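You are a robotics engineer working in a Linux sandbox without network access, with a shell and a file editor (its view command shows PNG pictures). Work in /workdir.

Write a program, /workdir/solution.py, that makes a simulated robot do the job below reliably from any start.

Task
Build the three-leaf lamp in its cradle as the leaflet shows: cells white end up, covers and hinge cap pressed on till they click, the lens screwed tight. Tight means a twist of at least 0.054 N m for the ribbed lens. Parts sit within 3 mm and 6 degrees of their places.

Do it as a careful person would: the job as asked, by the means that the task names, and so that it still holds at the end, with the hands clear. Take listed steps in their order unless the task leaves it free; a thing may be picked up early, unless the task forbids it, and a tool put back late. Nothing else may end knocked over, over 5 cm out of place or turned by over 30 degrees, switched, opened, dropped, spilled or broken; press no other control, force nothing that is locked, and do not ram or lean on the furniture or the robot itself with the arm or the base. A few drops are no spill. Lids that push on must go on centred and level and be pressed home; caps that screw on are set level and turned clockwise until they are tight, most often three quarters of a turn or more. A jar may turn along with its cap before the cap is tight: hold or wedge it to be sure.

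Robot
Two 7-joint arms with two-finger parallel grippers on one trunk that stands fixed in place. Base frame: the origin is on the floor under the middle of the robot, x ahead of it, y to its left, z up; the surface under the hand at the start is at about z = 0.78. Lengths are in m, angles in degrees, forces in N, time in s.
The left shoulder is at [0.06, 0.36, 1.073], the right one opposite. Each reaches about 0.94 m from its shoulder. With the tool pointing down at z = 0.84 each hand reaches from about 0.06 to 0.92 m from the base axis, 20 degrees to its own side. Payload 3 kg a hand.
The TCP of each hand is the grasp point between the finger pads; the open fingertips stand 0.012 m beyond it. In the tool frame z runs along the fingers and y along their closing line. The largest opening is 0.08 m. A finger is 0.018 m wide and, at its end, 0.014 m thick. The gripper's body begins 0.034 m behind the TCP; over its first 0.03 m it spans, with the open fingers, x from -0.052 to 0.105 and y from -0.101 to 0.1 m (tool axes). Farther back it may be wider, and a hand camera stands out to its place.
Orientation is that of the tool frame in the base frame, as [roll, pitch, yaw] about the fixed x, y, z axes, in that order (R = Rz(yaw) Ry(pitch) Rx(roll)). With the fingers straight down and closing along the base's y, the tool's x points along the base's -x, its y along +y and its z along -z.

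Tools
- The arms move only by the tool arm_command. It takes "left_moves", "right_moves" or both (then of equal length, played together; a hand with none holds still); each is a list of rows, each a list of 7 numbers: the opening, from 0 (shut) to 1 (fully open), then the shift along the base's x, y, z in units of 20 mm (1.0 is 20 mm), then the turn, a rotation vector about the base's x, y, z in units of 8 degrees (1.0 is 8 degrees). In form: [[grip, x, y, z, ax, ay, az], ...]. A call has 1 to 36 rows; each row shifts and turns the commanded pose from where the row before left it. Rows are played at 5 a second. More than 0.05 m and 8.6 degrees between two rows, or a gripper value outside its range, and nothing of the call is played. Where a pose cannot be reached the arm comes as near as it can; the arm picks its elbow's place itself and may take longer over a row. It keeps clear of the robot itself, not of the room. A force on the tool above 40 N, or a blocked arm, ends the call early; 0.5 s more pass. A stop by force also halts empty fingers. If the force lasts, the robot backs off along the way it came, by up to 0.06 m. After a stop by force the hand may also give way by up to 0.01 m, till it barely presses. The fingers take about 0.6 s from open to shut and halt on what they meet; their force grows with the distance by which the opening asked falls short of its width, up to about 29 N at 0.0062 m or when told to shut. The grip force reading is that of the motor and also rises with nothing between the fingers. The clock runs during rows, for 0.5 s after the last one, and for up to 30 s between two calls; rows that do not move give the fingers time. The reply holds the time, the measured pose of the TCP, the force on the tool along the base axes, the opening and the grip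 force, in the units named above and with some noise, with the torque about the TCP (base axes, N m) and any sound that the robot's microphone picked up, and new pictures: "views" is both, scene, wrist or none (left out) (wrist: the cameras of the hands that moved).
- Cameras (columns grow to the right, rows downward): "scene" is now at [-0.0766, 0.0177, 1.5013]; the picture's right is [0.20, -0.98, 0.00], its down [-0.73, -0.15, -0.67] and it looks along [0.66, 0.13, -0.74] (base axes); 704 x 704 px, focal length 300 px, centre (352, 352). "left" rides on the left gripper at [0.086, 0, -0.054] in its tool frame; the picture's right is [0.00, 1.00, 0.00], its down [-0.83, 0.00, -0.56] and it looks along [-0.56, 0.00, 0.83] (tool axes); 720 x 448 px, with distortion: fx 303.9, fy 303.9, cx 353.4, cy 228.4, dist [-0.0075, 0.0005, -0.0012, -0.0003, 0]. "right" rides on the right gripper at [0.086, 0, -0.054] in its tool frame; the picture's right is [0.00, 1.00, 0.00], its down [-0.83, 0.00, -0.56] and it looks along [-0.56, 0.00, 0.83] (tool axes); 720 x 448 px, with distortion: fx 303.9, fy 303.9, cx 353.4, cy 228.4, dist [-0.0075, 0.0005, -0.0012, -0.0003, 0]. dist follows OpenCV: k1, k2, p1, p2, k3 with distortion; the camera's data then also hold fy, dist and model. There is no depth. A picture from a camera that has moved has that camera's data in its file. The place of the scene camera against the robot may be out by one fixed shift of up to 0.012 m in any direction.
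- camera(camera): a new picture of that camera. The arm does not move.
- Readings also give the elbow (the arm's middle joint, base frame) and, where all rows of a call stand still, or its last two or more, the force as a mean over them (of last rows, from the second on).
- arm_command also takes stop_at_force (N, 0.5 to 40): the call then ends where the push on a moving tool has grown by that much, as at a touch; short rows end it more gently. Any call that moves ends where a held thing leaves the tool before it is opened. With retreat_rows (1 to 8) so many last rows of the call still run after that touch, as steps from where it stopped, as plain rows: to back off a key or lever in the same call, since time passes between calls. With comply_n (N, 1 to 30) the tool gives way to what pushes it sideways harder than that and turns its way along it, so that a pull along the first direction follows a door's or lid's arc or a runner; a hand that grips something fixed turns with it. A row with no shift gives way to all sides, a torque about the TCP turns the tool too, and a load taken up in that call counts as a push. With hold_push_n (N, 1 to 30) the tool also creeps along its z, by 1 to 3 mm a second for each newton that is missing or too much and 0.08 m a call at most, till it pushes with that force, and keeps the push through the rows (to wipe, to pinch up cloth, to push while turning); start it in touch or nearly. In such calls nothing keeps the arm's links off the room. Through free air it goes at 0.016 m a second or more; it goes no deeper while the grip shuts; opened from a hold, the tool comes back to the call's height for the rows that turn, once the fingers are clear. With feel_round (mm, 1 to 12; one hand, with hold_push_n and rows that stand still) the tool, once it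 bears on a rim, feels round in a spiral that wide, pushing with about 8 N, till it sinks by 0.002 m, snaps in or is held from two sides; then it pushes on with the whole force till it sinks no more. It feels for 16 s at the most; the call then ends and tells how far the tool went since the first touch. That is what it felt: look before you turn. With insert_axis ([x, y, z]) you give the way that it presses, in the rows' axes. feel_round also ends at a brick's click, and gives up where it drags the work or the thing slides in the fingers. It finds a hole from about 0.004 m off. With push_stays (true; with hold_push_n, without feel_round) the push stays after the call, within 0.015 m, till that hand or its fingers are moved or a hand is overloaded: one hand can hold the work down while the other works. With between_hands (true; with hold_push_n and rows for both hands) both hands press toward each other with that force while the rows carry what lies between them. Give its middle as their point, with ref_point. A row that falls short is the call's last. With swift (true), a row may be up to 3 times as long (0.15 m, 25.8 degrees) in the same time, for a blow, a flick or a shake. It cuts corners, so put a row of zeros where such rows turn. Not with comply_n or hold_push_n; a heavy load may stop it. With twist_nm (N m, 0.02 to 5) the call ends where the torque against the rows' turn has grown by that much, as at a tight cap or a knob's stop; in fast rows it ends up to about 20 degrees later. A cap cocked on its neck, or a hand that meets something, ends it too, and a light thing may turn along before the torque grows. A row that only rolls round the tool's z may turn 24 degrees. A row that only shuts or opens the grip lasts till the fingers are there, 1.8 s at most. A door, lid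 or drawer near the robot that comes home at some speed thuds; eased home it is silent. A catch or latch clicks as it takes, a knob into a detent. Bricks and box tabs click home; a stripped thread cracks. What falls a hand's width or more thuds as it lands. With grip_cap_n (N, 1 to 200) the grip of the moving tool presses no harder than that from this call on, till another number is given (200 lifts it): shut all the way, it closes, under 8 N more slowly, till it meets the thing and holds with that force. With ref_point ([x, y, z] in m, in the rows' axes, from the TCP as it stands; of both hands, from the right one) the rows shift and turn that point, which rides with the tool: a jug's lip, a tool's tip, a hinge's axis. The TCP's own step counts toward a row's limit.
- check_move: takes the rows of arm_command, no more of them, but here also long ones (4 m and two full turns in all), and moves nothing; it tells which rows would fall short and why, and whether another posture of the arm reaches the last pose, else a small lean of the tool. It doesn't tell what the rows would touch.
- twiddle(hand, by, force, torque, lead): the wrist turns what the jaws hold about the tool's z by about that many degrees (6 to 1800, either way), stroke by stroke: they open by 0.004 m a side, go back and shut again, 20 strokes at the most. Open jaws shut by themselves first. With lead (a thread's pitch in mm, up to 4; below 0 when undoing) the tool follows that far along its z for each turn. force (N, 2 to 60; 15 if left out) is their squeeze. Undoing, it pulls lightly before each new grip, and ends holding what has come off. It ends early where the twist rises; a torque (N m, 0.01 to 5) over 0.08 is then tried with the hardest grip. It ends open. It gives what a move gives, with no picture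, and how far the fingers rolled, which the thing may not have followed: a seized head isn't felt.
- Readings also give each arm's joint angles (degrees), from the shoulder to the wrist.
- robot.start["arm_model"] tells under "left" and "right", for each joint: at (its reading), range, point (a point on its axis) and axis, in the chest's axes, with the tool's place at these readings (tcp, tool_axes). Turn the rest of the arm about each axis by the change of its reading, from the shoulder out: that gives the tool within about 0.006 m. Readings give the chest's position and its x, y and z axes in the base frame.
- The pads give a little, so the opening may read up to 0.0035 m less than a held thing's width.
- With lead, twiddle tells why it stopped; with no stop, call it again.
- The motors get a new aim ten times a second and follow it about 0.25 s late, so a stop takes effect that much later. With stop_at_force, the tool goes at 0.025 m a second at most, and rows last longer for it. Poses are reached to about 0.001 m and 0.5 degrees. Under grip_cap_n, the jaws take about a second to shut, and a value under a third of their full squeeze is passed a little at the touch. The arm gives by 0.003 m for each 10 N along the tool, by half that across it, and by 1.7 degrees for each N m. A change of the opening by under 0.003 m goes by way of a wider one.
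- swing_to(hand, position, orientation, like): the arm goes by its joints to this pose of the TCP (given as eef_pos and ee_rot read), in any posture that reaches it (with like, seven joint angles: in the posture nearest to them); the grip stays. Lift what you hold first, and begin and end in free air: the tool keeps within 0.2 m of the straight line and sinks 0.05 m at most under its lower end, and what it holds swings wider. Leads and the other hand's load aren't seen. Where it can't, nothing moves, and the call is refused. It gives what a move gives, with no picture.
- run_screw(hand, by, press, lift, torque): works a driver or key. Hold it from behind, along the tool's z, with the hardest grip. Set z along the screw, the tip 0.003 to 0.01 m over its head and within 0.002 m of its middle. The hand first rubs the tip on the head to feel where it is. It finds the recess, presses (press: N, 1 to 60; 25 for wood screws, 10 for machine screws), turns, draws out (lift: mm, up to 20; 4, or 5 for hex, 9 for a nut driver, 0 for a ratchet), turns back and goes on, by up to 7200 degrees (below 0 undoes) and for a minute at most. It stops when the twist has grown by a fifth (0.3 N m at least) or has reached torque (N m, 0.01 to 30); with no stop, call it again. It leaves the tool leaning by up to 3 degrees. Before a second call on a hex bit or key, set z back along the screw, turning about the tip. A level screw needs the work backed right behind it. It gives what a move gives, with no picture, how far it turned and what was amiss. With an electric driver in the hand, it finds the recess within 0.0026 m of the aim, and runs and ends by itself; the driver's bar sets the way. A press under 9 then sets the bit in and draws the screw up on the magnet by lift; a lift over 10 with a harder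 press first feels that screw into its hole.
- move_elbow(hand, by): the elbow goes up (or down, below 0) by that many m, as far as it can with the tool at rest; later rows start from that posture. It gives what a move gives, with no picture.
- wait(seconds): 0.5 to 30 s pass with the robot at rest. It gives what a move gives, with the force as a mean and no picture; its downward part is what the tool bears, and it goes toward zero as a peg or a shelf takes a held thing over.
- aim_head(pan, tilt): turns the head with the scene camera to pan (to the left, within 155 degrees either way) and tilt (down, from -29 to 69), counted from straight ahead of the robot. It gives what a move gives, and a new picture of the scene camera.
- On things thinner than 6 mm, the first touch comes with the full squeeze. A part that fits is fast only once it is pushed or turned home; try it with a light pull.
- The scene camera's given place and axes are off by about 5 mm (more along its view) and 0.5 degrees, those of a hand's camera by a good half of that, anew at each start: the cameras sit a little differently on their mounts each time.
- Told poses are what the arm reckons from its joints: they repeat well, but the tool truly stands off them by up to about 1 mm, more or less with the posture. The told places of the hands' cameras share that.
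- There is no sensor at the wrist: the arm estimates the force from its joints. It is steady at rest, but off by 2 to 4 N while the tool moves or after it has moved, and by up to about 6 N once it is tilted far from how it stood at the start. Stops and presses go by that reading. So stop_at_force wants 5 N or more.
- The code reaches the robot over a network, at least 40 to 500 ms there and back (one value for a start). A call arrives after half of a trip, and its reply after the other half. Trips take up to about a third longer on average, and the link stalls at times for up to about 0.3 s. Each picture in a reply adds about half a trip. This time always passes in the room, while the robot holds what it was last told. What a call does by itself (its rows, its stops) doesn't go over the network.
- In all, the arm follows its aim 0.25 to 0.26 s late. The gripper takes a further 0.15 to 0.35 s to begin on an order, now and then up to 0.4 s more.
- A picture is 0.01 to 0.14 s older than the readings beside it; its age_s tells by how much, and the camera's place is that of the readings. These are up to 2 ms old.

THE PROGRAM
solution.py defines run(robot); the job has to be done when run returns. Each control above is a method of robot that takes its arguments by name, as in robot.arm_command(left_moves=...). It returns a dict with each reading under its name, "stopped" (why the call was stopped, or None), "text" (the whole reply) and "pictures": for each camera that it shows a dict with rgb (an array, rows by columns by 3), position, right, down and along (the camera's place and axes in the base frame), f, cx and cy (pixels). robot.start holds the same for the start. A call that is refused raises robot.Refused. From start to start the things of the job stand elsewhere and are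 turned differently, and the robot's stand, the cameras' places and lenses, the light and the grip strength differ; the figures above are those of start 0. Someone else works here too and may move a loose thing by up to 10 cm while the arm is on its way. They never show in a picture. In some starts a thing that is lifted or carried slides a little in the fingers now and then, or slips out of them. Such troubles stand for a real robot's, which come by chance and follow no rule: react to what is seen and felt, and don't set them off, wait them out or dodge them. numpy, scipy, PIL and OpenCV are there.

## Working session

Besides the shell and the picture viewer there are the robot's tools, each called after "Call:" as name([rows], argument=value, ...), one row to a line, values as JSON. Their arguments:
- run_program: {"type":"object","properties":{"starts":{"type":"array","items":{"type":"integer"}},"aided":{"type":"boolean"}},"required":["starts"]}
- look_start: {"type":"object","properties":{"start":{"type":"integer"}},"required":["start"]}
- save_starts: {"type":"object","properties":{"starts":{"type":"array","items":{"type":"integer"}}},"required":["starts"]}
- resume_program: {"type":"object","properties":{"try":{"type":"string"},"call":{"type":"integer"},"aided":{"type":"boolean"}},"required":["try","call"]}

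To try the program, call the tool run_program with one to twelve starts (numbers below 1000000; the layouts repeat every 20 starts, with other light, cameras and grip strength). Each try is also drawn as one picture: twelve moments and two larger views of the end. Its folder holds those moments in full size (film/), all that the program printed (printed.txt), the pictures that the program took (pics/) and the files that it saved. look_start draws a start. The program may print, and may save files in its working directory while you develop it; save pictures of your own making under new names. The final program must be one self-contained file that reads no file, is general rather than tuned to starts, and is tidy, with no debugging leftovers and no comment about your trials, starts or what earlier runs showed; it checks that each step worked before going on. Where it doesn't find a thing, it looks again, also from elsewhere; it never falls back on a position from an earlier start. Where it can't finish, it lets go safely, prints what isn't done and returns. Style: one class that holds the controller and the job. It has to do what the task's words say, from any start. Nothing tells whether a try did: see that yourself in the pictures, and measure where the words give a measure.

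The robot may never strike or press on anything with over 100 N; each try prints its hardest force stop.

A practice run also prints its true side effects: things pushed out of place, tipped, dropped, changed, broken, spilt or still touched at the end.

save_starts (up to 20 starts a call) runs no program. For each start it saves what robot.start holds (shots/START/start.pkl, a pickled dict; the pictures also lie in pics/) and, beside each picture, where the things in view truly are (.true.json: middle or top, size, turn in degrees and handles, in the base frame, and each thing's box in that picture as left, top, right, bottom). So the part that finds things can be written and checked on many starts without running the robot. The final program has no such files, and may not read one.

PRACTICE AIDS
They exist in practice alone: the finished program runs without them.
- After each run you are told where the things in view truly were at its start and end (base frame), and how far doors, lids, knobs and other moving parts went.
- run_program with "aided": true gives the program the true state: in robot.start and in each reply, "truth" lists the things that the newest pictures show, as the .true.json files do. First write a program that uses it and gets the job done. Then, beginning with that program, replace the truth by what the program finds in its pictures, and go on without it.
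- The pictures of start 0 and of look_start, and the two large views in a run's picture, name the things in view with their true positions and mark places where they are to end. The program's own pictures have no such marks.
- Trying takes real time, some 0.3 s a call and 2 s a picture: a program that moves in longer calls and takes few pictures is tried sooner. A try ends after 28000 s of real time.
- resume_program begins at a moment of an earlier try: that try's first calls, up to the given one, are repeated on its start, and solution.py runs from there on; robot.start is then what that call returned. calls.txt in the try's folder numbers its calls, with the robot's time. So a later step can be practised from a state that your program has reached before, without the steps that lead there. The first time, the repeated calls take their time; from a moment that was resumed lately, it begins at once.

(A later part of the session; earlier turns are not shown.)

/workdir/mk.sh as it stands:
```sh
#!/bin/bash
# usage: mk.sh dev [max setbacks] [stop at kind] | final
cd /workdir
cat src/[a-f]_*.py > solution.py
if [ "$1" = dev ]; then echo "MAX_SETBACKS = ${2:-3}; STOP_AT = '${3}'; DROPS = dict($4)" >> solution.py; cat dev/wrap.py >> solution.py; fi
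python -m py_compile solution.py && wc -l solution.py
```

```bash
cd /workdir; sed -n 1,370p src/f_job.py
```

```text
# ---------------------------------------------------------------- the job

class Setback(Exception):
    """Something did not work out; the job looks again and tries anew."""


class LampBuilder:
    """Drives the two arms and keeps track of where everything is."""

    def __init__(self, robot):
        self.robot, self.reply = robot, robot.start
        self.bias = {hand: np.zeros(3) for hand in SIDE}
        self.aim = {hand: self.tool(hand) for hand in SIDE}
        self.opening = dict.fromkeys(SIDE, 80.0)
        self.gain = dict.fromkeys(SIDE, np.ones(3))
        self.mount = dict.fromkeys(SIDE, shift(86, 0, -54) @ turn("z", 90) @ turn("x", -34.23))
        self.held = {}
        self.cradle = None
        self.station, self.loose, self.built, self.play = [], [], {}, {}
        self.last_seen = {}
        self.placing = None
        self.snaps, self.pressed = 0, 0
        self.surveyed, self.tight = False, False

    def call(self, control, **arguments):
        """Works a control of the robot, and keeps count of the snap fits that are heard to take or to pop open."""
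        reply = getattr(self.robot, control)(**arguments)
        heard = str(reply.get("heard"))
        self.snaps += heard.count("snap") - heard.count("pop")
        return reply

    # ------------------------------------------------------------ moving

    def tool(self, hand):
        pose = shift(*(1000 * np.array(self.reply[hand + "_eef_pos"]) + self.bias[hand]))
        pose[:3, :3] = Rotation.from_euler("xyz", self.reply[hand + "_ee_rot"], degrees=True).as_matrix()
        return pose

    def width(self, hand):
        return 1000 * self.reply[hand + "_width"]

    def world(self, *without):
        return [item for item in [*self.station, *self.built.values(), *self.loose] if all(item is not one for one in without)]

    def in_hand(self, hand, tool):
        return [thing(item.kind, item.form, tool @ item.pose) for holder, item in self.held.items() if holder == hand]

    def path(self, hand, corners, count=None):
        """The poses of the rows that lead from the present aim through the corners, with a halt at each."""
        joints, poses = self.reply[hand + "_joint angles"], [self.aim[hand]]
        yaw = SIDE[hand] * (joints[6] - joints[0] - joints[2])
        yaw += wrap(yaw_of(poses[0]) - yaw)
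        for corner in corners:
            steps, yaw = between(hand, poses[-1], yaw, corner, count)
            poses += steps + steps[-1:] * (not count)
        return poses

    def rows(self, hand, poses):
        return [[self.opening[hand] / 80, *((b[:3, 3] - a[:3, 3]) / 20).tolist(), *(rotvec(b @ inv(a)) / 8).tolist()]
                for a, b in zip(poses, poses[1:])]

    def reaches(self, hand, corners):
        rows = self.rows(hand, self.path(hand, corners, 36 // len(corners)))
        return "fall short" not in self.call("check_move", **{hand + "_moves": rows})["text"]

    def move(self, hand, *corners, force=None, again=True, **options):
        """Moves in straight lines; with a force, only till it touches. Tells whether it got there."""
        rows = self.rows(hand, self.path(hand, corners))
        if force:
            options["stop_at_force"] = force
        for first in range(0, len(rows), 36):
            self.reply = self.call("arm_command", **{hand + "_moves": rows[first:first + 36]}, **options)
            if self.reply["stopped"]:
                break
        goal, tool, stopped = corners[-1], self.tool(hand), self.reply["stopped"]
        if stopped:
            way = unit(goal[:3, 3] - self.aim[hand][:3, 3])
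            goal = shift(*(way * (way @ (tool[:3, 3] - goal[:3, 3])))) @ goal
        miss = inv(goal) @ tool
        astray = norm(rotvec(miss)) > 2.5 or norm(miss[:3, 3]) > 3
        if not astray:
            self.aim[hand] = goal @ shift(*(0.25 * miss[:3, 3])) @ spin(0.25 * rotvec(miss))
        else:
            pressing = not stopped and norm(self.reply[hand + "_ft_force"]) > 7
            self.aim[hand] = goal if pressing else tool
        self.check_hold(hand)
        if force or not (stopped or astray):
            return not (stopped or astray)
        if again and not stopped:
            return self.move(hand, goal, again=False)
        raise Setback(f"the {hand} hand did not get where it was sent ({stopped})")

    def ease(self, hand, *corners):
        """Moves slowly where nothing should be met."""
        if not self.move(hand, *corners, force=9):
            raise Setback(f"the {hand} hand met something on its way")

    def check_hold(self, hand):
        item = self.held.get(hand)
        if item and self.width(hand) < max(item.width - 6, 2):
            self.last_seen[item.kind] = self.tool(hand)[:3, 3]
            del self.held[hand]
            raise Setback(f"the {item.kind} slipped out of the fingers")

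    def grip(self, hand, opening):
        self.opening[hand] = min(float(opening), 80.0)
        self.reply = self.call("arm_command", **{hand + "_moves": self.rows(hand, [self.aim[hand]] * 2)})

    def travel(self, hand, goal):
        """Goes up, across and down to the goal, no higher than it takes to pass over everything."""
        start = self.aim[hand]
        things = self.world() + hand_things(self.aim[OTHER[hand]], 80)
        opening = max(self.opening[hand], self.width(hand))

        def free(pose):
            loads = (carry(item.pose, item.form.skin) for item in self.in_hand(hand, pose))
            return min(hand_room(pose, opening, things, 20), *(clearance(load, things, 20) for load in loads), 20) > 17

        for height in max(start[2, 3], goal[2, 3]) + np.arange(0, 260, 20):
            corners = [placed(pose, (*pose[:2, 3], height)) for pose in (start, goal)]
            if all(free(pose) for pose in self.path(hand, corners) if pose[2, 3] > height - 0.01):
                break
        self.move(hand, *[corner for corner, pose in zip(corners, (start, goal)) if height > pose[2, 3] + 1], goal)

    def park(self, hand):
        goal = shift(400, 520 * SIDE[hand], 1130) @ DOWN
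        if norm(self.aim[hand][:3, 3] - goal[:3, 3]) > 20:
            self.travel(hand, goal)

    def hands_for(self, point):
        """The hands that may work at the point, each with a cost."""
        return {hand: norm(point[:2] - (60, 360 * side)) / 300 + 0.3 * (self.aim[hand][2, 3] > 1100)
                for hand, side in SIDE.items() if side * point[1] > -200}

    def nearest_hand(self, point):
        """The hand best placed for the point; the other one makes way."""
        hands = self.hands_for(point)
        hand = min(hands, key=hands.get)
        self.park(OTHER[hand])
        return hand

    # ------------------------------------------------------------ looking

    def view(self, hand, picture, tool):
        view = make_view(picture, tool @ self.mount[hand], self.gain[hand])
        view.tool, view.picture, view.hand = tool, picture, hand
        view.fingers = hand_things(tool, self.width(hand))[:1] + hand_things(self.tool(OTHER[hand]), self.width(OTHER[hand]))
        return view

    def look(self, hand):
        return self.view(hand, self.call("camera", camera=hand)["pictures"][hand], self.tool(hand))

    def look_from(self, hand, pose):
        """A view from that pose, or from as near to it as the arm gets."""
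        self.opening[hand] = 80.0
        with suppress(Setback):
            self.travel(hand, pose)
        return self.look(hand)

    def find_station(self):
        """Finds the board with the cradle, and calibrates both hand cameras on the way."""
        views = []
        for x, y in ((470, 220), (600, 260), (470, 520), (330, 260)):
            views += [self.look_from(hand, shift(x, y * side, 1130) @ DOWN) for hand, side in SIDE.items()]
            board = find_board(views)
            rivals = [fit([thing(kind, FORMS[kind], board @ turn("z", yaw) @ shift(x=-24)) for kind in ("cradle", "board")],
                          views, [], (8, 8, 4, 0.2, 0.2, 1.5)) for yaw in (0, 180)]
            best = max(rivals, key=lambda result: result.support)
            if best.support > 0.25:
                break
        else:
            raise Setback("the cradle is nowhere to be seen")
        self.set_station(best.items[0].pose)
        survey = []
        for hand in ("right", "left"):
            survey += self.calibrate(hand, [view for view in views if view.hand == hand])
        leaflet = thing("leaflet", FORMS["leaflet"], self.cradle.pose @ shift(172, 20, -8))
        self.station += fit([leaflet], survey, self.station, (12, 40, 0.3, 0.05, 0.05, 2)).items
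        self.scan(survey, list(COUNT))
        self.surveyed = True

    def set_station(self, pose):
        pose = shift(*pose[:3, 3]) @ turn("z", heading(pose[:3, 0]))
        self.station = [thing(kind, FORMS[kind], pose) for kind in ("cradle", "board", "holders", "bench", "rails", "surroundings")]
        self.cradle = self.station[0]

    def calibrate(self, hand, earlier):
        """Works out the camera's colour cast and mount from the finger pads and the level cradle.

        Gives two views of that hand's half of the bench.
        """
        side, origin = SIDE[hand], self.cradle.pose
        self.park(OTHER[hand])
        poses = [origin @ shift(-30, side * y, 272) @ DOWN for y in (360, 140)]
        poses += [shift(*origin[:3, 3]) @ turn("z", -side * yaw) @ shift(-45, 0, 180) @ DOWN for yaw in (0, 60, 120)]
        shots = [self.look_from(hand, pose) for pose in poses]
        self.gain[hand] = board_gain(shots[:2], origin)
        views = [self.view(hand, shot.picture, shot.tool) for shot in shots + earlier]

        def fit_pads(spread):
            own = [Record(**{**vars(view), "eye": self.mount[hand], "fingers": []}) for view in views]
            self.set_mount(hand, views, inv(fit([thing("pads", FORMS["pads"], np.eye(4))], own, [], spread).motion))

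        fit_pads((3, 3, 4, 0.02, 0.02, 0.02))
        cradle = fit([self.cradle], views[2:5], [], (5, 5, 3, 0.5, 0.5, 1)).items[0]
        self.set_station(cradle.pose)
        tilts = [rotvec(inv(view.tool) @ inv(fit([self.cradle], [view], [], (2, 2, 2, 0.5, 0.5, 0.5)).motion) @ view.tool)
                 for view in views[2:5]]
        self.set_mount(hand, views, spin(np.median(tilts, axis=0) * (1, 1, 0)))
        fit_pads((0.7, 0.7, 0.7, 0.01, 0.01, 0.5))
        self.set_station(fit([self.cradle], views[2:5], [], (1.5, 1.5, 1.5, 0.01, 0.01, 0.5)).items[0].pose)
        return views[:2]

    def set_mount(self, hand, views, correction):
        self.mount[hand] = correction @ self.mount[hand]
        for view in views:
            view.eye = view.tool @ self.mount[hand]

    def levels(self, view, pixel):
        """The heights on which a part that shows at this pixel may lie: the bench, the board or the cradle."""
        top, levels = self.cradle.pose[2, 3], []
        point = at_height(view, pixel, top + 10)
        x, y, _ = carry(inv(self.cradle.pose), point)
        if on_bench(self.cradle.pose, point):
            levels.append(top if -110 < x < 160 and abs(y) < 395 else top - 8)
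        if self.built and norm(at_height(view, pixel, top + 85)[:2] - self.cradle.pose[:2, 3]) < 135:
            levels.append(top + 78)
        return levels

    def scan(self, views, wanted):
        """Brings the loose parts up to date with the views, and looks for more of the wanted kinds."""
        wanted = set(wanted)
        for item in list(self.loose):
            if all(in_frame(view, project(view, centre(item)), 30) for view in views):
                others = self.world(item)
                signs = [evidence(view, COLOURS[item.form.main], others) for view in views]
                fresh = judged(item, views, signs, others, views[0].eye[:3, 3], item.flat)
                if item.kind in wanted or fresh.merit < item.merit - 0.2:
                    fresh = best_variant(fresh, views, signs, others, views[0].eye[:3, 3])
                if fresh.merit > 0.55:
                    item.pose, item.merit, item.flat = fresh.pose, fresh.merit, fresh.flat
                elif fresh.shown > 0.5:
                    self.loose = [other for other in self.loose if other is not item]
                    self.last_seen[item.kind] = centre(item)
                    wanted.add(item.kind)
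        missing = sorted({kind for kind, index in PARTS if (kind, index) not in self.built})
        for colour in sorted({FORMS[kind].main for kind in wanted}, key=lambda colour: COLOURS[colour] == "white"):
            kinds = [kind for kind in missing if FORMS[kind].main == colour]
            found = find_parts(views, COLOURS[colour], kinds, self.world(), self.levels)
            self.loose += [item for item in found if on_bench(self.cradle.pose, centre(item))]
        kept = []
        for item in sorted(self.loose, key=lambda item: -item.merit):
            rivals = kept + [other for other in self.built.values() if other.kind == item.kind]
            if all(max(overlap(item, other), overlap(other, item)) < 0.15 for other in rivals):
                kept.append(item)
        self.loose = kept

    def look_around(self, point, kind, yaw=0):
        """Scans the place from two sides, near by, and gives the two views."""
        hand, views = self.nearest_hand(point), []
        for side in (1, -1):
            pose = shift(*point[:2], max(point[2] + 125, 930)) @ turn("z", yaw) @ shift(-35, 45 * side * SIDE[hand]) @ DOWN
            while strain(hand, pose) == np.inf or hand_room(pose, 80, self.world(), 25) < 20:
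                pose = shift(*(15 * unit((300, 200 * SIDE[hand], 1100) - pose[:3, 3]))) @ pose
            views.append(self.look_from(hand, pose))
        self.scan(views, [kind])
        return views

    def locate(self, kind, seat):
        """A loose part of that kind, just seen from near by, with the views that show it."""
        spots = [carry(self.cradle.pose, (x, y, 0)) for x in (-40, 160) for y in (-440, -220, 0, 220, 440)]
        spots.sort(key=lambda spot: norm(spot - self.last_seen.get(kind, seat[:3, 3])))
        spots = [(spot, yaw) for yaw in (0, -60) for spot in spots]
        if kind in self.last_seen:
            spots.insert(0, (self.last_seen[kind] * (1, 1, 0), 0))
        for _ in range(30):
            parts = [item for item in self.loose if item.kind == kind]
            if parts:
                part = max(parts, key=lambda item: item.merit - 0.3 * item.refusals + (norm(item.pose[:3, 3] - seat[:3, 3]) < 50))
                point = centre(part)
                views = self.look_around(point, kind)
                near = [item for item in self.loose if item.kind == kind and norm(centre(item) - point) < 30 and item.merit > 0.55]
                if near:
                    return max(near, key=lambda item: item.merit), views
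                self.loose = [item for item in self.loose if item is not part]
            elif spots:
                spot, yaw = spots.pop(0)
                self.look_around(spot, kind, yaw)
        raise Setback(f"no {kind} is to be found")

    def follow_cradle(self, view, others):
        """Notes where the cradle stands if the view plainly shows that it has been nudged."""
        result = fit([self.cradle], [view], others, (4, 4, 0.5, 0.005, 0.005, 3))
        nudge = inv(self.cradle.pose) @ result.items[0].pose
        if result.length > 700 and result.support > 0.45 and (norm(nudge[:2, 3]) > 2 or norm(rotvec(nudge)) > 0.5):
            self.cradle.pose = self.cradle.pose @ shift(*nudge[:2, 3]) @ turn("z", heading(nudge[:, 0]))
            self.arrange()

    def register(self, hand, others=()):
        """Takes a view, corrects the hand's place by where the cradle shows in it, and follows the lamp's play."""
        view = self.look(hand)
        others = [*others, *self.in_hand(hand, view.tool)]
        self.follow_cradle(view, self.world(self.cradle) + others)
        result = fit([self.cradle], [view], self.world(self.cradle) + others, (0.5, 0.5, 0.5, 0.005, 0.005, 0.005))
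        if result.support > 0.3:
            correction = view.tool[:3, 3] - carry(result.motion, view.tool[:3, 3])
            self.bias[hand] = self.bias[hand] + correction
            self.aim[hand], view.eye, view.tool = (shift(*correction) @ pose for pose in (self.aim[hand], view.eye, view.tool))
        for (kind, index), base in self.built.items():
            if kind in PLAY:
                play, self.play[kind, index] = self.play.get((kind, index), np.eye(4)), np.eye(4)
                self.arrange()
                group = [base] + [self.built[rider, index] for rider in PLAY[kind].riders if (rider, index) in self.built]
                result = fit(group, [view], self.world(*group) + others, PLAY[kind].spread, base.pose, carry(base.pose, PLAY[kind].pivot))
                fresh = inv(base.pose) @ result.items[0].pose
                plain = result.shown > 0.45 or (result.length > 220 and norm(rotvec(inv(play) @ fresh)) > 1.3)
                self.play[kind, index] = fresh if plain and result.support > 0.35 else play
        self.arrange()
        return view

    def arrange(self):
        for key, item in self.built.items():
            item.pose = self.seat(*key) @ self.play.get(key, np.eye(4))

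    def measure_held(self, hand, view):
        """Updates how the part sits in the fingers, and gives its pose."""
        item = self.in_hand(hand, view.tool)[0]
        result = best_fit([fit([item], [view], self.world(), spread, view.tool, view.tool[:3, 3])
                           for spread in ((1.2, 0.6, 1.2, 3, 2.4, 2), (4, 0.6, 4, 6, 8, 3), (10, 0.6, 10, 3, 20, 2))])
        if result.support < 0.25:
            raise Setback(f"the {item.kind} does not show in the fingers as it should")
        self.held[hand].pose = inv(view.tool) @ result.items[0].pose
        return result.items[0].pose

    # ------------------------------------------------------------ handling parts

    def seat(self, kind, index):
        """Where the part belongs, going by how the parts before it truly sit."""
        cradle, arm = self.cradle.pose, turn("z", 120 * index)
        if kind == "hub":
            return cradle @ shift(z=8.6)
        hub = self.built["hub", 0].pose
        if kind == "cell":
            return hub @ arm @ turn("z", 60) @ shift(14.5, 0, 36)
        if kind == "leaf":
            pin, fence = carry(inv(cradle) @ hub @ arm, (34.1, 0, 68.5)), carry(arm, (114, 0, 0))
            return cradle @ shift(*pin[:2], 69.2) @ turn("z", heading(pin - fence)) @ shift(x=-50.8)
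        base, z = {"strip": (("leaf", index), 3), "cover": (("leaf", index), 9), "cap": (("hub", 0), 73), "lens": (("cap", 0), 23.5)}[kind]
        return self.built[base].pose @ shift(z=z)

    def seating(self, kind, seat, things):
        """A function that gives the best way for a hand with a grip to seat the part."""
        return by_family(partial(best_placement, seat_places(kind, seat), things))

    def routes(self, part, seat):
        """Straight to the seat, by way of the other hand, by way of a free spot for a new grip, or just out into the open."""
        things, board = self.world(part), self.cradle.pose
        seating = self.seating(part.kind, seat, things)
        upright, spots = upright_places(part.kind, board, self.world()), free_spots(part.kind, board, self.world())
        return [("direct", seating),
                ("over", by_family(lambda *hold: next(handovers(part.kind, seating, things, *hold), NO_WAY))),
                ("aside", by_family(partial(best_placement, upright, things))),
                ("aside", by_family(lambda hand, grip: best_placement(loose_places(part, grip, spots), things, hand, grip)))]

    def plan(self, part, seat):
        """The best way to pick the part up and go on with it that the arm can follow, if there is any."""
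        for plan in picks(part, self.hands_for(centre(part)), self.world(part), self.routes(part, seat)):
            self.park(OTHER[plan.pick.hand])
```

```bash
cd /workdir; sed -n 371,720p src/f_job.py; cat dev/wrap.py
```

```text
            heights = ((plan.pick.pose, (60, 0, 120)), (plan.onward.pose, (60, 0)))
            if self.reaches(plan.pick.hand, [shift(z=up) @ pose for pose, ups in heights for up in ups]):
                return plan
        part.refusals += 1
        return None

    def shove(self, part):
        """Slides a part that no hand can grip where it lies into the open."""
        for way in islice(shoves(part, self.hands_for(centre(part)), self.cradle.pose, self.world(part)), 20):
            self.park(OTHER[way.hand])
            if self.reaches(way.hand, [shift(z=60) @ way.pose, way.pose, shift(*way.step) @ way.pose]):
                break
        else:
            raise Setback(f"no hand can get at the {part.kind}")
        hand, self.opening[way.hand] = way.hand, 0.0
        self.travel(hand, shift(z=25) @ way.pose)
        self.move(hand, shift(z=-25 * way.on_top) @ way.pose, force=6)
        if way.on_top:
            self.move(hand, shift(*way.step) @ self.aim[hand], force=15, hold_push_n=4, insert_axis=[0, 0, -1])
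        else:
            self.move(hand, shift(*way.step) @ self.aim[hand], force=7)
        gone = (self.tool(hand) - way.pose)[:3, 3] * (1, 1, 0)
        part.pose = shift(*gone) @ part.pose
        self.move(hand, shift(*(40 * UP - 4 * unit(gone))) @ self.aim[hand])

    def grasp(self, hand, part, grip, views, beyond=0):
        """From just in front of the part: makes sure that it is still there, and shuts the fingers on it."""
        view, others = self.look(hand), self.world(part)
        freedom = np.array((1.5, 1.5, 0.2, 0.15, 0.15, 2) if part.flat else (1.5, 1.5, 1.5, 2, 2, 2))
        check = fit(fit([part], [view] + views, others, freedom).items, [view], others, freedom / 4)
        if check.support < 0.35:
            raise Setback(f"the {part.kind} is not where it was")
        part.pose = check.items[0].pose
        goal = part.pose @ grip.take
        self.move(hand, goal @ shift(z=-30))
        self.move(hand, goal @ shift(z=beyond), force=6 if beyond else 8)
        if norm(self.tool(hand)[:3, 3] - goal[:3, 3]) > 3.5:
            raise Setback(f"the fingers met something on their way to the {part.kind}")
        self.grip(hand, 0)
        if self.width(hand) > grip.width + 1:
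            self.grip(hand, 0)
        if not -4 < self.width(hand) - grip.width < 2:
            raise Setback(f"the fingers did not shut on the {part.kind} as they should")
        self.loose = [item for item in self.loose if item is not part]
        self.held[hand] = thing(part.kind, part.form, inv(grip.pose))
        self.held[hand].width = grip.width

    def hold(self, hand):
        """The grip that the hand now has on its part."""
        return Record(pose=inv(self.held[hand].pose), width=self.held[hand].width)

    def let_go(self, hand):
        """Opens the fingers a little and draws back; gives the part as it was left."""
        item = self.in_hand(hand, self.tool(hand))[0]
        self.grip(hand, self.held.pop(hand).width + 7)
        self.move(hand, self.aim[hand] @ shift(z=-30))
        return item

    def choose(self, hand, places):
        """The best of the places to which the hand can bring its part."""
        for way in islice(placements(places, self.world(), hand, self.hold(hand)), 12):
            if self.reaches(hand, [shift(z=60) @ way.pose, way.pose]):
                return way.place
        raise Setback(f"the {hand} hand finds no way to put the {self.held[hand].kind} down")

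    def set_down(self, hand):
        """Puts the held part by on a free spot, the right way up if it can."""
        item, board = self.held[hand], self.cradle.pose
        loose = loose_places(item, self.hold(hand), free_spots(item.kind, board, self.world()))
        place = self.choose(hand, upright_places(item.kind, board, self.world()) + loose)
        self.travel(hand, shift(z=45) @ place.pose @ inv(item.pose))
        with suppress(Setback):
            self.measure_held(hand, self.look(hand))
        self.move(hand, shift(z=30) @ place.pose @ inv(item.pose))
        self.move(hand, shift(z=-3) @ place.pose @ inv(item.pose), force=6)
        self.loose.append(self.let_go(hand))

    def hand_over(self, giver, seat):
        """Passes the held part to the other hand, in a grip with which that one can seat it."""
        kind, taker, things = self.held[giver].kind, OTHER[giver], self.world()
        self.measure_held(giver, self.look(giver))
        for way in islice(handovers(kind, self.seating(kind, seat, things), things, giver, self.hold(giver)), 12):
            if self.reaches(giver, [way.pose]):
                self.travel(giver, way.pose)
                if self.reaches(taker, [way.taking @ shift(z=-110), way.taking]):
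                    break
        else:
            raise Setback(f"the hands find no way to pass the {kind} on")
        part = thing(kind, FORMS[kind], self.measure_held(giver, self.look(giver)))
        self.opening[taker] = min(way.grip.width + 14, 80)
        self.travel(taker, part.pose @ way.grip.pose @ shift(z=-110))
        self.move(taker, part.pose @ way.grip.pose @ shift(z=-45))
        self.grasp(taker, part, way.grip, [])
        self.let_go(giver)
        self.move(giver, self.aim[giver] @ shift(z=-80))
        self.park(giver)
        return taker

    def fetch(self, kind, seat):
        """Gets a part into a hand that can seat it, and gives that hand."""
        for _ in range(4):
            part, views = self.locate(kind, seat)
            plan = self.plan(part, seat)
            if not plan:
                self.shove(part)
                continue
            hand, self.opening[plan.pick.hand] = plan.pick.hand, plan.pick.opening
            self.travel(hand, plan.pick.pose @ shift(z=-45))
            by_its_tab = kind == "strip" and plan.pick.grip.width < 15
            self.grasp(hand, part, plan.pick.grip, views, 2 * by_its_tab)
            self.move(hand, shift(z=40) @ self.aim[hand])
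            if plan.route != "aside":
                return hand if plan.route == "direct" else self.hand_over(hand, seat)
            self.set_down(hand)
        raise Setback(f"no good grip on the {kind} is to be had")

    def insert(self, hand, key):
        """Brings the held part over its seat by sight and lowers it in by feel."""
        kind, rules = key[0], FITTING[key[0]]

        def goal(height, nudge=(0, 0)):
            return self.seat(*key) @ shift(*nudge, height) @ place.turn @ inv(self.held[hand].pose)

        def offset():
            pose = self.measure_held(hand, self.register(hand))
            return inv(self.seat(*key)) @ pose @ inv(place.turn)

        for _ in range(3):
            place = self.choose(hand, seat_places(kind, self.seat(*key)))
            entry = max(rules.entry, place.drop)
            self.travel(hand, goal(entry + 28))
            offset()
            if hand_room(goal(place.drop), self.held[hand].width + 7, self.world()) > 0:
                break
        self.placing = Record(hand=hand, turn=place.turn, left_at=self.seat(*key) @ place.turn)
        for nudge in ((0, 0), (0, 0), (0, 0.6), (0, -0.6), (0.6, 0), (-0.6, 0)):
            self.ease(hand, goal(entry + 12, nudge), goal(entry + 6, nudge))
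            offset()
            for height in (3, 2.5, 3, 2.5):
                self.ease(hand, goal(entry + height, nudge))
                if norm((carry(offset(), rules.tip) - rules.tip)[:2] - nudge) < rules.aim:
                    break
            self.move(hand, goal(place.drop or -rules.beyond, nudge), force=rules.force)
            proud = misfit(thing(kind, FORMS[kind], offset()), np.eye(4))[1]
            if proud < place.drop + rules.slack or self.has_snapped(kind):
                return
            self.move(hand, shift(z=entry + 12 - min(proud, entry)) @ self.aim[hand])
            offset()
        raise Setback(f"the {kind} does not go into its place")

    def snap_fits(self):
        """The covers and the cap that are on, the latest first."""
        return [key for key in reversed(self.built) if key[0] in SNAPS]

    def has_snapped(self, kind):
        """Whether the part that is being placed has been heard to snap home already."""
        return kind in SNAPS and self.snaps > len(self.snap_fits())

    def press(self, hand, item, force):
        """Presses down with the shut fingers on the middle of the item, or on whatever stands on it there."""
        middle = carry(item.pose, item.form.high * UP)
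        over = [carry(other.pose, other.form.skin) for other in (item, *self.built.values())]
        top = max(points[norm(points[:, :2] - middle[:2], axis=1) < 16, 2].max(initial=0) for points in over)
        pose = shift(*middle[:2], top + 12) @ turn("z", yaw_of(self.aim[hand])) @ DOWN
        self.opening[hand] = 0.0
        self.travel(hand, shift(z=25) @ pose)
        self.move(hand, shift(z=-6 - force / 2) @ pose, force=force)
        self.move(hand, shift(z=25) @ pose)

    def settle_hub(self):
        """Presses the hub back into its socket if it has been tipped."""
        if norm(rotvec(self.play.get(("hub", 0), np.eye(4)))[:2]) > 2.4:
            self.press(self.nearest_hand(self.cradle.pose[:3, 3]), self.built["hub", 0], 10)
            self.play["hub", 0] = np.eye(4)
            self.arrange()

    def press_home(self):
        """Presses the latest cover or the cap firmly, and the others too till each has been heard to snap home."""
        keys = self.snap_fits()
        for count, key in enumerate(keys[:1] + keys * 2):
            hand = self.nearest_hand(centre(self.built[key]))
            if count:
                self.check_again(hand, key)
            self.press(hand, self.built[key], 30 if count else 25)
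            if self.snaps >= len(keys):
                break
        else:
            print("all snap fits sit flush and have been pressed again, but one snap went unheard")
        self.snaps = self.pressed = len(keys)

    def inspect(self, hand, key, offset, left_at, yaws):
        """Looks at the seat from above with the hand at these yaws, and gives the part as it shows there.

        The part should sit at that offset from the seat; left_at is where it was let go.
        """
        kind, views = key[0], []
        self.opening[hand] = 80.0
        for yaw in yaws:
            seat = self.seat(*key) @ offset
            self.travel(hand, placed(turn("z", yaw) @ DOWN, carry(seat, (0, 0, FORMS[kind].high[2] + 60))))
            views.append(self.register(hand, [thing(kind, FORMS[kind], seat)]))
        seat = self.seat(*key) @ offset
        starts = ((seat, (0.7, 0.7, 0.4, 0.7, 0.7, 1.2)), (left_at, (2, 2, 3, 4, 4, 3)), (shift(z=5) @ seat, (2, 2, 4, 8, 8, 4)))
        result = best_fit([fit([thing(kind, FORMS[kind], pose)], views, self.world(), spread) for pose, spread in starts])
        item = result.items[0]
        item.merit = result.support
        if kind == "cell" and not band_shows(item, views):
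            item.pose = about_middle(item, flips(kind))[0]
        return item

    def confirm(self, key):
        """Checks that the part just placed sits in its seat, and presses it down if it stands proud."""
        kind, placing = key[0], self.placing
        easy = easy_yaw(placing.hand, self.seat(*key))
        for attempt in range(4):
            yaws = (easy + 50, easy - 50) if attempt else (yaw_of(self.aim[placing.hand]),)
            item = self.inspect(placing.hand, key, placing.turn, placing.left_at, yaws)
            aside, proud = misfit(item, self.seat(*key) @ placing.turn)
            in_line = item.merit > 0.3 and aside < 3 and item.pose[2, 2] > 0
            if (in_line and proud < 2) or self.has_snapped(kind):
                self.placing = None
                self.built[key] = item
                self.play[key] = inv(self.seat(*key)) @ item.pose @ inv(placing.turn) if kind in PLAY else np.eye(4)
                self.arrange()
                return
            if in_line and kind in ("hub", "cell", *SNAPS):
                self.press(placing.hand, item, 10)
            elif attempt:
                break
        self.placing, self.last_seen[kind] = None, centre(item)
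        if item.merit > 0.4:
            self.loose.append(item)
        raise Setback(f"the {kind} does not sit right")

    def check_again(self, hand, key):
        """Checks that a part put on earlier is still in its seat."""
        if key[0] == "cover":
            self.placing = Record(hand=hand, turn=np.eye(4), left_at=self.built.pop(key).pose)
            self.confirm(key)

    def install(self, key):
        """Fetches a part, seats it and checks it."""
        if not self.held and not self.placing:
            self.settle_hub()
        if self.held or not self.placing:
            hand = next(iter(self.held), None) or self.fetch(key[0], self.seat(*key))
            self.insert(hand, key)
            self.placing.left_at = self.let_go(hand).pose
        self.confirm(key)

    def twiddle(self, hand, angle, torque):
        """Turns the lens by up to that angle, or till the twist has risen to the torque. Gives how far the fingers went."""
        self.reply = self.call("twiddle", hand=hand, by=angle, force=6, torque=torque, lead=LENS_PITCH * int(np.sign(angle)))
        self.aim[hand] = self.tool(hand)
        return self.reply["fingers rolled"]

    def tighten(self, hand):
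        """Turns the lens till it takes the full twist and goes no further. Gives how far that was, or None if it never did."""
        turned = []
        while len(turned) < 10 and sum(turned) < 1500:
            turned.append(self.twiddle(hand, 900, LENS_TORQUE))
            if "twist" in str(self.reply["stopped"]) and turned[-1] < 6:
                return sum(turned)
        return None

    def straddle_lens(self, hand):
        """Brings the open fingers down round the lens."""
        cap = self.built["cap", 0]
        tool = turn("z", easy_yaw(hand, cap.pose)) @ DOWN
        self.opening[hand] = 66.0
        self.travel(hand, placed(tool, carry(cap.pose, (0, 0, 85))))
        self.register(hand)
        self.ease(hand, placed(tool, carry(cap.pose, (0, 0, 40))))

    def lens_is_down(self, hand):
        """Whether the lens shows at the bottom of its thread."""
        key, home = ("lens", 0), shift(z=-LENS_TRAVEL)
        lens = self.built.pop(key)
        try:
            seen = self.inspect(hand, key, home, lens.pose, easy_yaw(hand, lens.pose) + np.array([50, -50]))
        finally:
            self.built[key] = lens
        return misfit(seen, self.seat(*key) @ home)[1] < 1.8

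    def screw_lens(self):
        """Screws the lens tight. One that binds early or never takes is undone, to be set on anew."""
        key = "lens", 0
        hand = self.nearest_hand(self.seat(*key)[:3, 3])
        self.straddle_lens(hand)
        turned = self.tighten(hand)
        self.move(hand, shift(z=40) @ self.aim[hand])
        if turned is None or not (turned / 360 * LENS_PITCH > 0.85 * LENS_TRAVEL or self.lens_is_down(hand)):
            self.straddle_lens(hand)
            self.twiddle(hand, -900, 0.3)
            self.loose.append(self.built.pop(key))
            raise Setback("the lens does not screw down as it should")
        self.tight = True

    def recover(self):
        """After a setback: lifts the hands clear, and puts by what they still hold."""
        for hand in SIDE:
            if hand not in self.held and (self.aim[hand][2, 3] < 960 or self.held):
                self.grip(hand, self.width(hand) + 7)
                self.move(hand, self.aim[hand] @ shift(z=-35))
        for hand in list(self.held):
            self.placing = None
            self.park(OTHER[hand])
            self.move(hand, shift(z=25) @ self.aim[hand])
            self.set_down(hand)

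    def still_to_do(self):
        """The steps that are left, in their order, each as its name and what does it."""
        steps = [("finding the cradle", self.find_station)] * (not self.surveyed)
        if min(self.snaps, self.pressed) < len(self.snap_fits()) and not self.placing and not self.held:
            steps.append((f"pressing home all {len(self.snap_fits())} snap fits", self.press_home))
        steps += [(f"{key[0]} {key[1] + 1} of {COUNT[key[0]]}", partial(self.install, key)) for key in PARTS if key not in self.built]
        return steps + [("screwing the lens tight", self.screw_lens)] * (not self.tight)

    def attempt(self, step):
        """Does a step; after a setback, gets ready to go on. Tells whether the step was done."""
        try:
            step()
            return True
        except (Setback, self.robot.Refused) as setback:
            print("setback:", setback)
        for _ in range(3):
            with suppress(Setback, self.robot.Refused):
                self.recover()
                break
        return False

    def build(self):
        tries = Counter()
        while (steps := self.still_to_do()) and tries[steps[0][0]] < 8:
            tries[steps[0][0]] += 1
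            self.attempt(steps[0][1])
        for hand in SIDE:
            any(self.attempt(partial(self.park, hand)) for _ in range(3))
        print("not done: " + ", ".join(name for name, _ in steps) if steps else "the lamp is built")


def run(robot):
    LampBuilder(robot).build()


# ======================= development wrapper
import pickle, time, traceback, sys
np.set_printoptions(precision=1, suppress=True, linewidth=200)
T0 = time.time()
_log = open("log.txt", "w")
def L(*a): print(*a, file=_log, flush=True)
def six(T): return np.r_[T[:3, 3], rotvec(T)]
def tyaw(T): return "(%.1f %.1f %.1f | yaw %.1f tilt %.1f)" % (*T[:3, 3], heading(T[:3, 0]), angle_between(T[:3, 2], UP))
def bbc(item):
    if item.kind == "hub": return centre(item)
    return carry(item.pose, (item.form.low + item.form.high) / 2)
class Spy:
    def __init__(s, robot): s.r = robot; s.start = robot.start; s.Refused = robot.Refused; s.n = 0; s.truth = []; s.t = 0; s.drop = None
    def __getattr__(s, name):
        def call(**kw):
            s.n += 1
            if s.drop and name == "arm_command" and len(kw.get(s.drop[0] + "_moves", ())) > 3:
                h, w = s.drop; s.drop = None; rows = [list(r) for r in kw[h + "_moves"]]; k = int(RNG.integers(0, len(rows) - 2)); rows = rows[:k + 4]
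                for r in rows[k:]: r[0] = min((w + 10) / 80, 1)
                s.r.arm_command(**{h + "_moves": rows}); s.n += 1
                r = s.r.arm_command(**{h + "_moves": [[0] * 7] * 2}); r["stopped"] = "forced drop"; L("  FORCED", k, np.array(r[h + "_eef_pos"]) * 1000); return r
            try: r = getattr(s.r, name)(**kw)
            except s.Refused as e:
                L("   refused", name, str(e)[:300]); raise
            s.t = r.get("time_s", s.t)
            if name == "camera": s.truth = r.get("truth") or []
            if name in ("camera", "check_move") and r.get("heard"): L("   #%d %s" % (s.n, name), "heard:", r["heard"])
            if name == "check_move":
                if "fall short" in r["text"]: L("   check:", r["text"][:18], r["text"].split("(", 1)[-1][:110].replace("\n", " / "))
            elif name != "camera":
                h = kw.get("hand") or ("left" if "left_moves" in kw else "right")
                if r.get("stopped") or r.get("heard") or kw.get("stop_at_force", 9) != 9 or name != "arm_command":
                    L("   #%d %s %s" % (s.n, name, h), np.array(r[h + "_eef_pos"]) * 1000, "F", r[h + "_ft_force"], "w", r[h + "_width"], "stop:", str(r.get("stopped")).replace("the force on the tool changed by as much as was asked", "F").split("; the c")[0][:90], "heard:", r.get("heard"))
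                    if name == "twiddle": L("     ", [l for l in r["text"].split("\n") if not l.startswith(("left", "right", "chest", "head"))], r[h + "_ft_torque"])
            return r
        return call
class Dev(LampBuilder):
    shots = 0
    def tr(s, item):
        name = item.kind
        c = [t for t in s.robot.truth if t["name"].split()[-1] == name]
        if not c: return ""
        t = min(c, key=lambda t: norm(np.array(t["centre"]) * 1000 - bbc(item)))
        if name == "hub":
            t = dict(t); t["centre"] = np.array(t["centre"]) - 0.0065 * np.array([np.cos(np.radians(t["yaw"] + 90)), np.sin(np.radians(t["yaw"] + 90)), 0])
        return "e-t %s y%s t%s" % (bbc(item) - np.array(t["centre"]) * 1000, t.get("yaw"), t.get("tilt"))
    def look(s, hand):
        v = super().look(hand); s.shots += 1
        pic = {k: v.picture[k] for k in v.picture}
        ser = lambda it: (it.kind, it.pose.copy())
        pickle.dump(dict(pic=pic, tool=v.tool, hand=hand, mount=s.mount[hand], gain=s.gain[hand], truth=s.robot.truth, call=s.robot.n, width=s.width(hand),
                         other=(s.tool(OTHER[hand]), s.width(OTHER[hand])), station=[ser(i) for i in s.station], loose=[ser(i) for i in s.loose],
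                         built={k: ser(i) for k, i in s.built.items()}, held={k: ser(i) for k, i in s.held.items()}, caller=sys._getframe(2).f_code.co_name + "." + sys._getframe(1).f_code.co_name),
                    open("v%03d.pkl" % s.shots, "wb"))
        return v
    def find_station(s):
        super().find_station()
        L("cradle", tyaw(s.cradle.pose), "t", s.robot.t, "cpu %.0f" % time.process_time())
        for it in s.loose: L("  ", it.kind, "%.2f" % it.merit, tyaw(it.pose))
        old, new = [], []
        for kind in str(DROPS.get("stage", "")).split():
            try: a, b = s.stage(kind); old.append(a); new.append(b)
            except Setback as e: L("  staging failed", kind, e); s.recover()
        s.loose = [i for i in s.loose if all(i is not b for b in new)] + old
    def stage(s, kind):
        c = [p for p in s.loose if p.kind == kind and p.flat and not hasattr(p, "staged")]
        if not c: raise Setback("none")
        p0 = c[int(RNG.integers(len(c)))]; views = s.look_around(centre(p0), kind)
        part = min((p for p in s.loose if p.kind == kind), key=lambda p: norm(centre(p) - centre(p0))); others = s.world(part)
        q = next((q for q in picks(part, s.hands_for(centre(part)), others, [("x", lambda *a: Record(cost=0))]) if q.pick.grip.plain), None)
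        if not q: raise Setback("no grip")
        hand, pick, found = q.pick.hand, q.pick, []
        for _ in range(400):
            a, d = RNG.uniform(0, 360), RNG.uniform(30, 100); xy = part.pose[:2, 3] + d * np.array([np.cos(np.radians(a)), np.sin(np.radians(a))])
            x, y, _ = carry(inv(s.cradle.pose), np.r_[xy, 788])
            if not on_bench(s.cradle.pose, np.r_[xy, 788], 40): continue
            pose = shift(*xy, s.cradle.pose[2, 3] + 1) @ turn("z", RNG.uniform(-80, 80)) @ placed(part.pose, (0, 0, 0))
            gap = clearance(carry(pose, part.form.skin), [t for t in standing(others) if t.kind != "rails"], 60)
            up = next((u for u in range(0, 40, 3) if hand_room(shift(z=u) @ pose @ pick.grip.pose, pick.grip.width + 14, others) > 2), None)
            if gap > 6 and up is not None and strain(hand, pose @ pick.grip.pose) < 3:
                found.append((gap, shift(z=up) @ pose))
                if len(found) >= DROPS.get("tight", 3): break
        if not found: raise Setback("no spot")
        pose = min(found, key=lambda f: f[0])[1]; before = thing(kind, part.form, part.pose); before.merit, before.flat = part.merit, part.flat
        s.park(OTHER[hand]); s.opening[hand] = pick.opening; s.travel(hand, pick.pose @ shift(z=-45)); s.grasp(hand, part, pick.grip, views)
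        s.move(hand, shift(z=45) @ s.aim[hand]); s.travel(hand, shift(z=45) @ pose @ pick.grip.pose); s.move(hand, pose @ pick.grip.pose, force=8)
        it = s.let_go(hand); it.staged = True; s.loose.append(it); s.move(hand, shift(z=60) @ s.aim[hand])
        L("  STAGED", kind, carry(inv(s.cradle.pose), pose[:3, 3]), "v", s.shots); return before, it
    def locate(s, kind, *a):
        r = super().locate(kind, *a); p = r[0]
        L("  located v%d" % s.shots, kind, "%.2f" % p.merit, "flat" * p.flat, tyaw(p.pose), s.tr(p)); return r
    def plan(s, *a):
        t = time.process_time(); q = super().plan(*a)
        if not q: L("  no plan"); return q
        p = q.pick
        L("  plan", q.route, p.hand, "cost %.2f" % q.cost, "grip", p.grip.pose[:3, 3], p.grip.pose[:3, 2], "cam %.1f" % p.grip.pose[0, 0], "twist", rotvec(inv(p.grip.pose) @ p.grip.take).round(), "w", p.grip.width, "open %.0f" % p.opening, "drop", getattr(getattr(q.onward, "place", None), "drop", None), "cpu %.0f" % (time.process_time() - t)); return q
    def grasp(s, hand, part, *a):
        try: super().grasp(hand, part, *a)
        finally: L("  grasp v%d" % s.shots, tyaw(part.pose), s.tr(part), "width %.1f" % s.width(hand))
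    def choose(s, hand, places):
        p = super().choose(hand, places); s._place = p; return p
    def insert(s, hand, key):
        s.tried = getattr(s, "tried", []) + [key]
        if s.tried.count(key) <= DROPS.get("n", 1) and RNG.random() < DROPS.get(key[0], 0): s.robot.drop = (hand, s.width(hand))
        return super().insert(hand, key)
    def shove(s, *a):
        L("  drag"); t = time.process_time(); super().shove(*a); L("   shoved, cpu %.0f" % (time.process_time() - t))
    def press(s, hand, item, force):
        L("  press", item.kind, force); return super().press(hand, item, force)
    def hand_over(s, *a):
        L("  hand over"); return super().hand_over(*a)
    def set_down(s, *a):
        L("  set down"); super().set_down(*a); L("   at", tyaw(s.loose[-1].pose))
    def register(s, hand, *a):
        b = s.bias[hand].copy(); v = super().register(hand, *a)
        s._reg = "bias %s hub %s" % (s.bias[hand], six(s.play.get(("hub", 0), np.eye(4)))[3:]); return v
    def measure_held(s, hand, view):
        b = s.held[hand].pose.copy(); p = super().measure_held(hand, view)
        it = thing(s.held[hand].kind, s.held[hand].form, p)
        L("   held v%d" % s.shots, "change", six(s.held[hand].pose @ inv(b)), "to place", tyaw(inv(shift(z=-getattr(s._place, "drop", 0)) @ s._place.pose) @ p) if hasattr(s, "_place") else "", s.tr(it), getattr(s, "_reg", "")); return p
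    def move(s, hand, *corners, **kw):
        try: return super().move(hand, *corners, **kw)
        except Setback:
            L("   miss", s.tool(hand)[:3, 3] - corners[-1][:3, 3], six(inv(corners[-1]) @ s.tool(hand))[3:], "goal", corners[-1][:3, 3], "lean/yaw", rotvec(facing(-corners[-1][:3, 2])), round(yaw_of(corners[-1])), s.reply[hand + "_joint angles"], s.reply[hand + "_ft_force"], "w", s.width(hand)); raise
    def inspect(s, hand, key, offset, *a):
        r = super().inspect(hand, key, offset, *a); seat = s.seat(*key) @ offset
        L("  inspect v%d" % s.shots, "%.2f" % r.merit, tyaw(inv(seat) @ r.pose), "misfit %.1f %.1f" % misfit(r, seat), s.tr(r), s._reg); return r
    def attempt(s, step):
        name = getattr(step, "func", step).__name__; a = getattr(step, "args", ((),))[0]
        L("==", name, a, "call", s.robot.n, "t", s.robot.t, "cpu %.0f" % time.process_time(), "v", s.shots, "snaps", s.snaps)
        if a and a[0] == globals().get("STOP_AT"): raise KeyboardInterrupt
        def logged():
            try: step()
            except Setback as e:
                L("  SETBACK", e, "call", s.robot.n, "v", s.shots); s.setbacks = getattr(s, "setbacks", 0) + ("slipped" not in str(e))
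                if s.setbacks >= MAX_SETBACKS: raise KeyboardInterrupt
                raise
        return super().attempt(logged)
def run(robot):
    global RNG
    RNG = np.random.default_rng(int(sum(robot.start["left_eef_pos"]) * 1e4) + DROPS.get("seed", 0))
    d = Dev(Spy(robot))
    try: d.build()
    except KeyboardInterrupt: print("dev stop")
    except Exception: L(traceback.format_exc()); print(traceback.format_exc()[-600:])
    L("final", [(t["name"].split()[-1], t["centre"], t.get("yaw"), t.get("tilt")) for t in d.robot.truth][:0], "real %.0f" % (time.time() - T0))
    L("end call", d.robot.n, "t", d.robot.t, "cpu %.0f" % time.process_time())
```

```bash
cd /workdir; cp -r src dev/src_037; awk 'length>120{print FILENAME":"FNR": "length}' src/*.py | wc -l; awk 'length>120{print FILENAME":"FNR": "length}' src/*.py | tr '\n' ' '; cat dev/ed.py; cat dev/sum.py; python --version
```

```text
57
src/b_models.py:9: 129 src/b_models.py:11: 125 src/b_models.py:24: 125 src/b_models.py:26: 128 src/b_models.py:77: 132 src/b_models.py:91: 127 src/b_models.py:115: 121 src/c_vision.py:16: 127 src/c_vision.py:93: 126 src/c_vision.py:149: 128 src/d_detect.py:79: 136 src/d_detect.py:101: 126 src/d_detect.py:124: 133 src/d_detect.py:129: 122 src/d_detect.py:131: 122 src/d_detect.py:159: 123 src/d_detect.py:197: 123 src/d_detect.py:200: 132 src/e_plan.py:14: 122 src/e_plan.py:44: 127 src/e_plan.py:72: 129 src/e_plan.py:75: 121 src/e_plan.py:107: 124 src/e_plan.py:220: 122 src/e_plan.py:221: 133 src/e_plan.py:241: 130 src/e_plan.py:248: 133 src/e_plan.py:259: 128 src/e_plan.py:274: 127 src/e_plan.py:278: 131 src/e_plan.py:284: 124 src/e_plan.py:287: 136 src/e_plan.py:295: 123 src/e_plan.py:299: 121 src/e_plan.py:311: 125 src/e_plan.py:319: 134 src/e_plan.py:346: 122 src/f_job.py:45: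 127 src/f_job.py:149: 125 src/f_job.py:168: 124 src/f_job.py:186: 132 src/f_job.py:209: 122 src/f_job.py:264: 123 src/f_job.py:281: 130 src/f_job.py:284: 131 src/f_job.py:310: 127 src/f_job.py:315: 122 src/f_job.py:316: 138 src/f_job.py:350: 139 src/f_job.py:358: 126 src/f_job.py:365: 125 src/f_job.py:573: 129 src/f_job.py:574: 122 src/f_job.py:622: 124 src/f_job.py:623: 125 src/f_job.py:628: 127 src/f_job.py:686: 134 class Ed:
    def __init__(s,p): s.p='/workdir/'+p; s.s=open(s.p).read()
    def rep(s,a,b,n=1):
        assert s.s.count(a)==n,(a,s.s.count(a)); s.s=s.s.replace(a,b); return s
    def between(s,a,b,new):
        i=s.s.index(a); s.s=s.s[:i]+new+s.s[s.s.index(b,i):]; return s
    def __enter__(s): return s
    def __exit__(s,t,*a):
        if not t: open(s.p,'w').write(s.s)
import sys,glob,re
for d in sorted(glob.glob(f'/workdir/runs/{sys.argv[1]}_*')):
    L=open(d+'/log.txt').read().split('\n'); out=[]; cur=None; n=0
    for l in L:
        if l.startswith('== '):
            if n>7: out.append(f'{cur}:{n} held')
            cur=re.sub(r"[ '()]",'',l[3:l.index(' call')]).replace('install',''); n=0
        n+=l.startswith('   held')
        for k in('SETBACK','press','hand over','set down','drag','no plan','refused','miss'):
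            if l.strip().startswith(k) and not l.strip().endswith(' 25'): out.append(f'{cur}:{l.strip()[:60] if k in("SETBACK","refused") else k}')
    snd=''.join({'snap':'S','pop':'p'}.get(w.strip(),'['+w+']') if w!='PRESS' else '_' for l in L for w in (['PRESS'] if l.strip().startswith('press') and l.endswith((' 30',' 25')) else l.split('heard: ')[1].split(',') if 'heard: ' in l and 'heard: None' not in l else []))
    rolled=re.findall(r"fingers rolled: ([-\d.]+)",'\n'.join(L))
    mis=[(float(a),float(b)) for a,b in re.findall(r"misfit ([-\d.]+) ([-\d.]+)",'\n'.join(L))]
    mer=[float(a) for a in re.findall(r"inspect v\d+ ([\d.]+)",'\n'.join(L))]
    print(d[14:],out,snd,'| rolled',rolled,'| worst misfit %.1f %.1f merit %.2f'%(max(m[0] for m in mis),max(m[1] for m in mis),min(mer)) if mis else '',L[-2])
Python 3.13.15
```

```bash
cd /workdir; ./mk.sh final; python - <<'E'
import ast,re,collections
src=open('solution.py').read()
t=ast.parse(src)
names=collections.Counter(re.findall(r'[A-Za-z_]\w*',src))
for n in ast.walk(t):
    if isinstance(n,(ast.FunctionDef,ast.ClassDef)) and names[n.name]<2: print('unused def',n.name)
    if isinstance(n,ast.Name) and isinstance(n.ctx,ast.Store) and names[n.id]<2: print('unused name',n.id,n.lineno)
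    if isinstance(n,ast.alias) and names[n.asname or n.name]<2: print('unused import',n.name)
    if isinstance(n,ast.keyword) and n.arg and names[n.arg]<2: print('kw once',n.arg,n.lineno)
    if isinstance(n,ast.Attribute) and isinstance(n.ctx,ast.Store) and names[n.attr]<2: print('attr once',n.attr,n.lineno)
for f in ast.walk(t):
    if isinstance(f,ast.FunctionDef):
        loads={n.id for n in ast.walk(f) if isinstance(n,ast.Name) and isinstance(n.ctx,ast.Load)}
        st={n.id for n in ast.walk(f) if isinstance(n,ast.Name) and isinstance(n.ctx,ast.Store)}|{a.arg for a in f.args.args}
        u=st-loads-{'_','self'}
        if u: print(f.name,u)
print([f.name for f in ast.walk(t) if isinstance(f,ast.FunctionDef) and not ast.get_docstring(f)])
E
ls runs/035_start73 | grep -v pkl; cat runs/035_start73/printed.txt
```

```text
1822 solution.py
unused def run
unused def __init__
kw once maxsize 303
kw once endpoint 92
kw once borderMode 372
kw once prepend 440
kw once keepdims 57
kw once return_index 164
kw once borderType 746
kw once hold_push_n 1498
kw once insert_axis 1498
kw once initial 1642
kw once minlength 188
fitting {'entry', 'force', 'aim', 'drops', 'turns', 'beyond', 'lean', 'slack', 'tip'}
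['shift', 'turn', 'rotvec', 'carry', 'angle_between', 'unit', 'heading', 'wrap', 'box', 'ring', 'lathe', 'slab', 'moved', 'threefold', 'hull_edges', 'thing', 'centre', 'hub_form', 'cell_form', 'leaf_form', 'strip_form', 'cover_form', 'cap_form', 'lens_form', 'cradle_form', 'finger_solids', 'finger_form', 'holders_form', 'leaflet_form', 'ramp', 'colour_maps', 'project', 'sample', 'in_frame', 'lying', 'cut_out', 'flips', 'spaced', 'strip_points', 'hand_things', 'best_placement', 'seat_places', 'on_bench', 'run', 'inside', 'prism', 'tints', 'best', 'places', 'remembered', 'extra', 'extra', 'extra', '__init__', 'tool', 'width', 'world', 'in_hand', 'rows', 'reaches', 'check_hold', 'grip', 'park', 'view', 'look', 'set_station', 'set_mount', 'arrange', 'build', 'free', 'fit_pads', 'goal', 'offset']
calls.txt
film
film.png
log.txt
pics
printed.txt
solution.py
setback: no good grip on the cover is to be had
setback: the fingers did not shut on the cover as they should
the lamp is built
```

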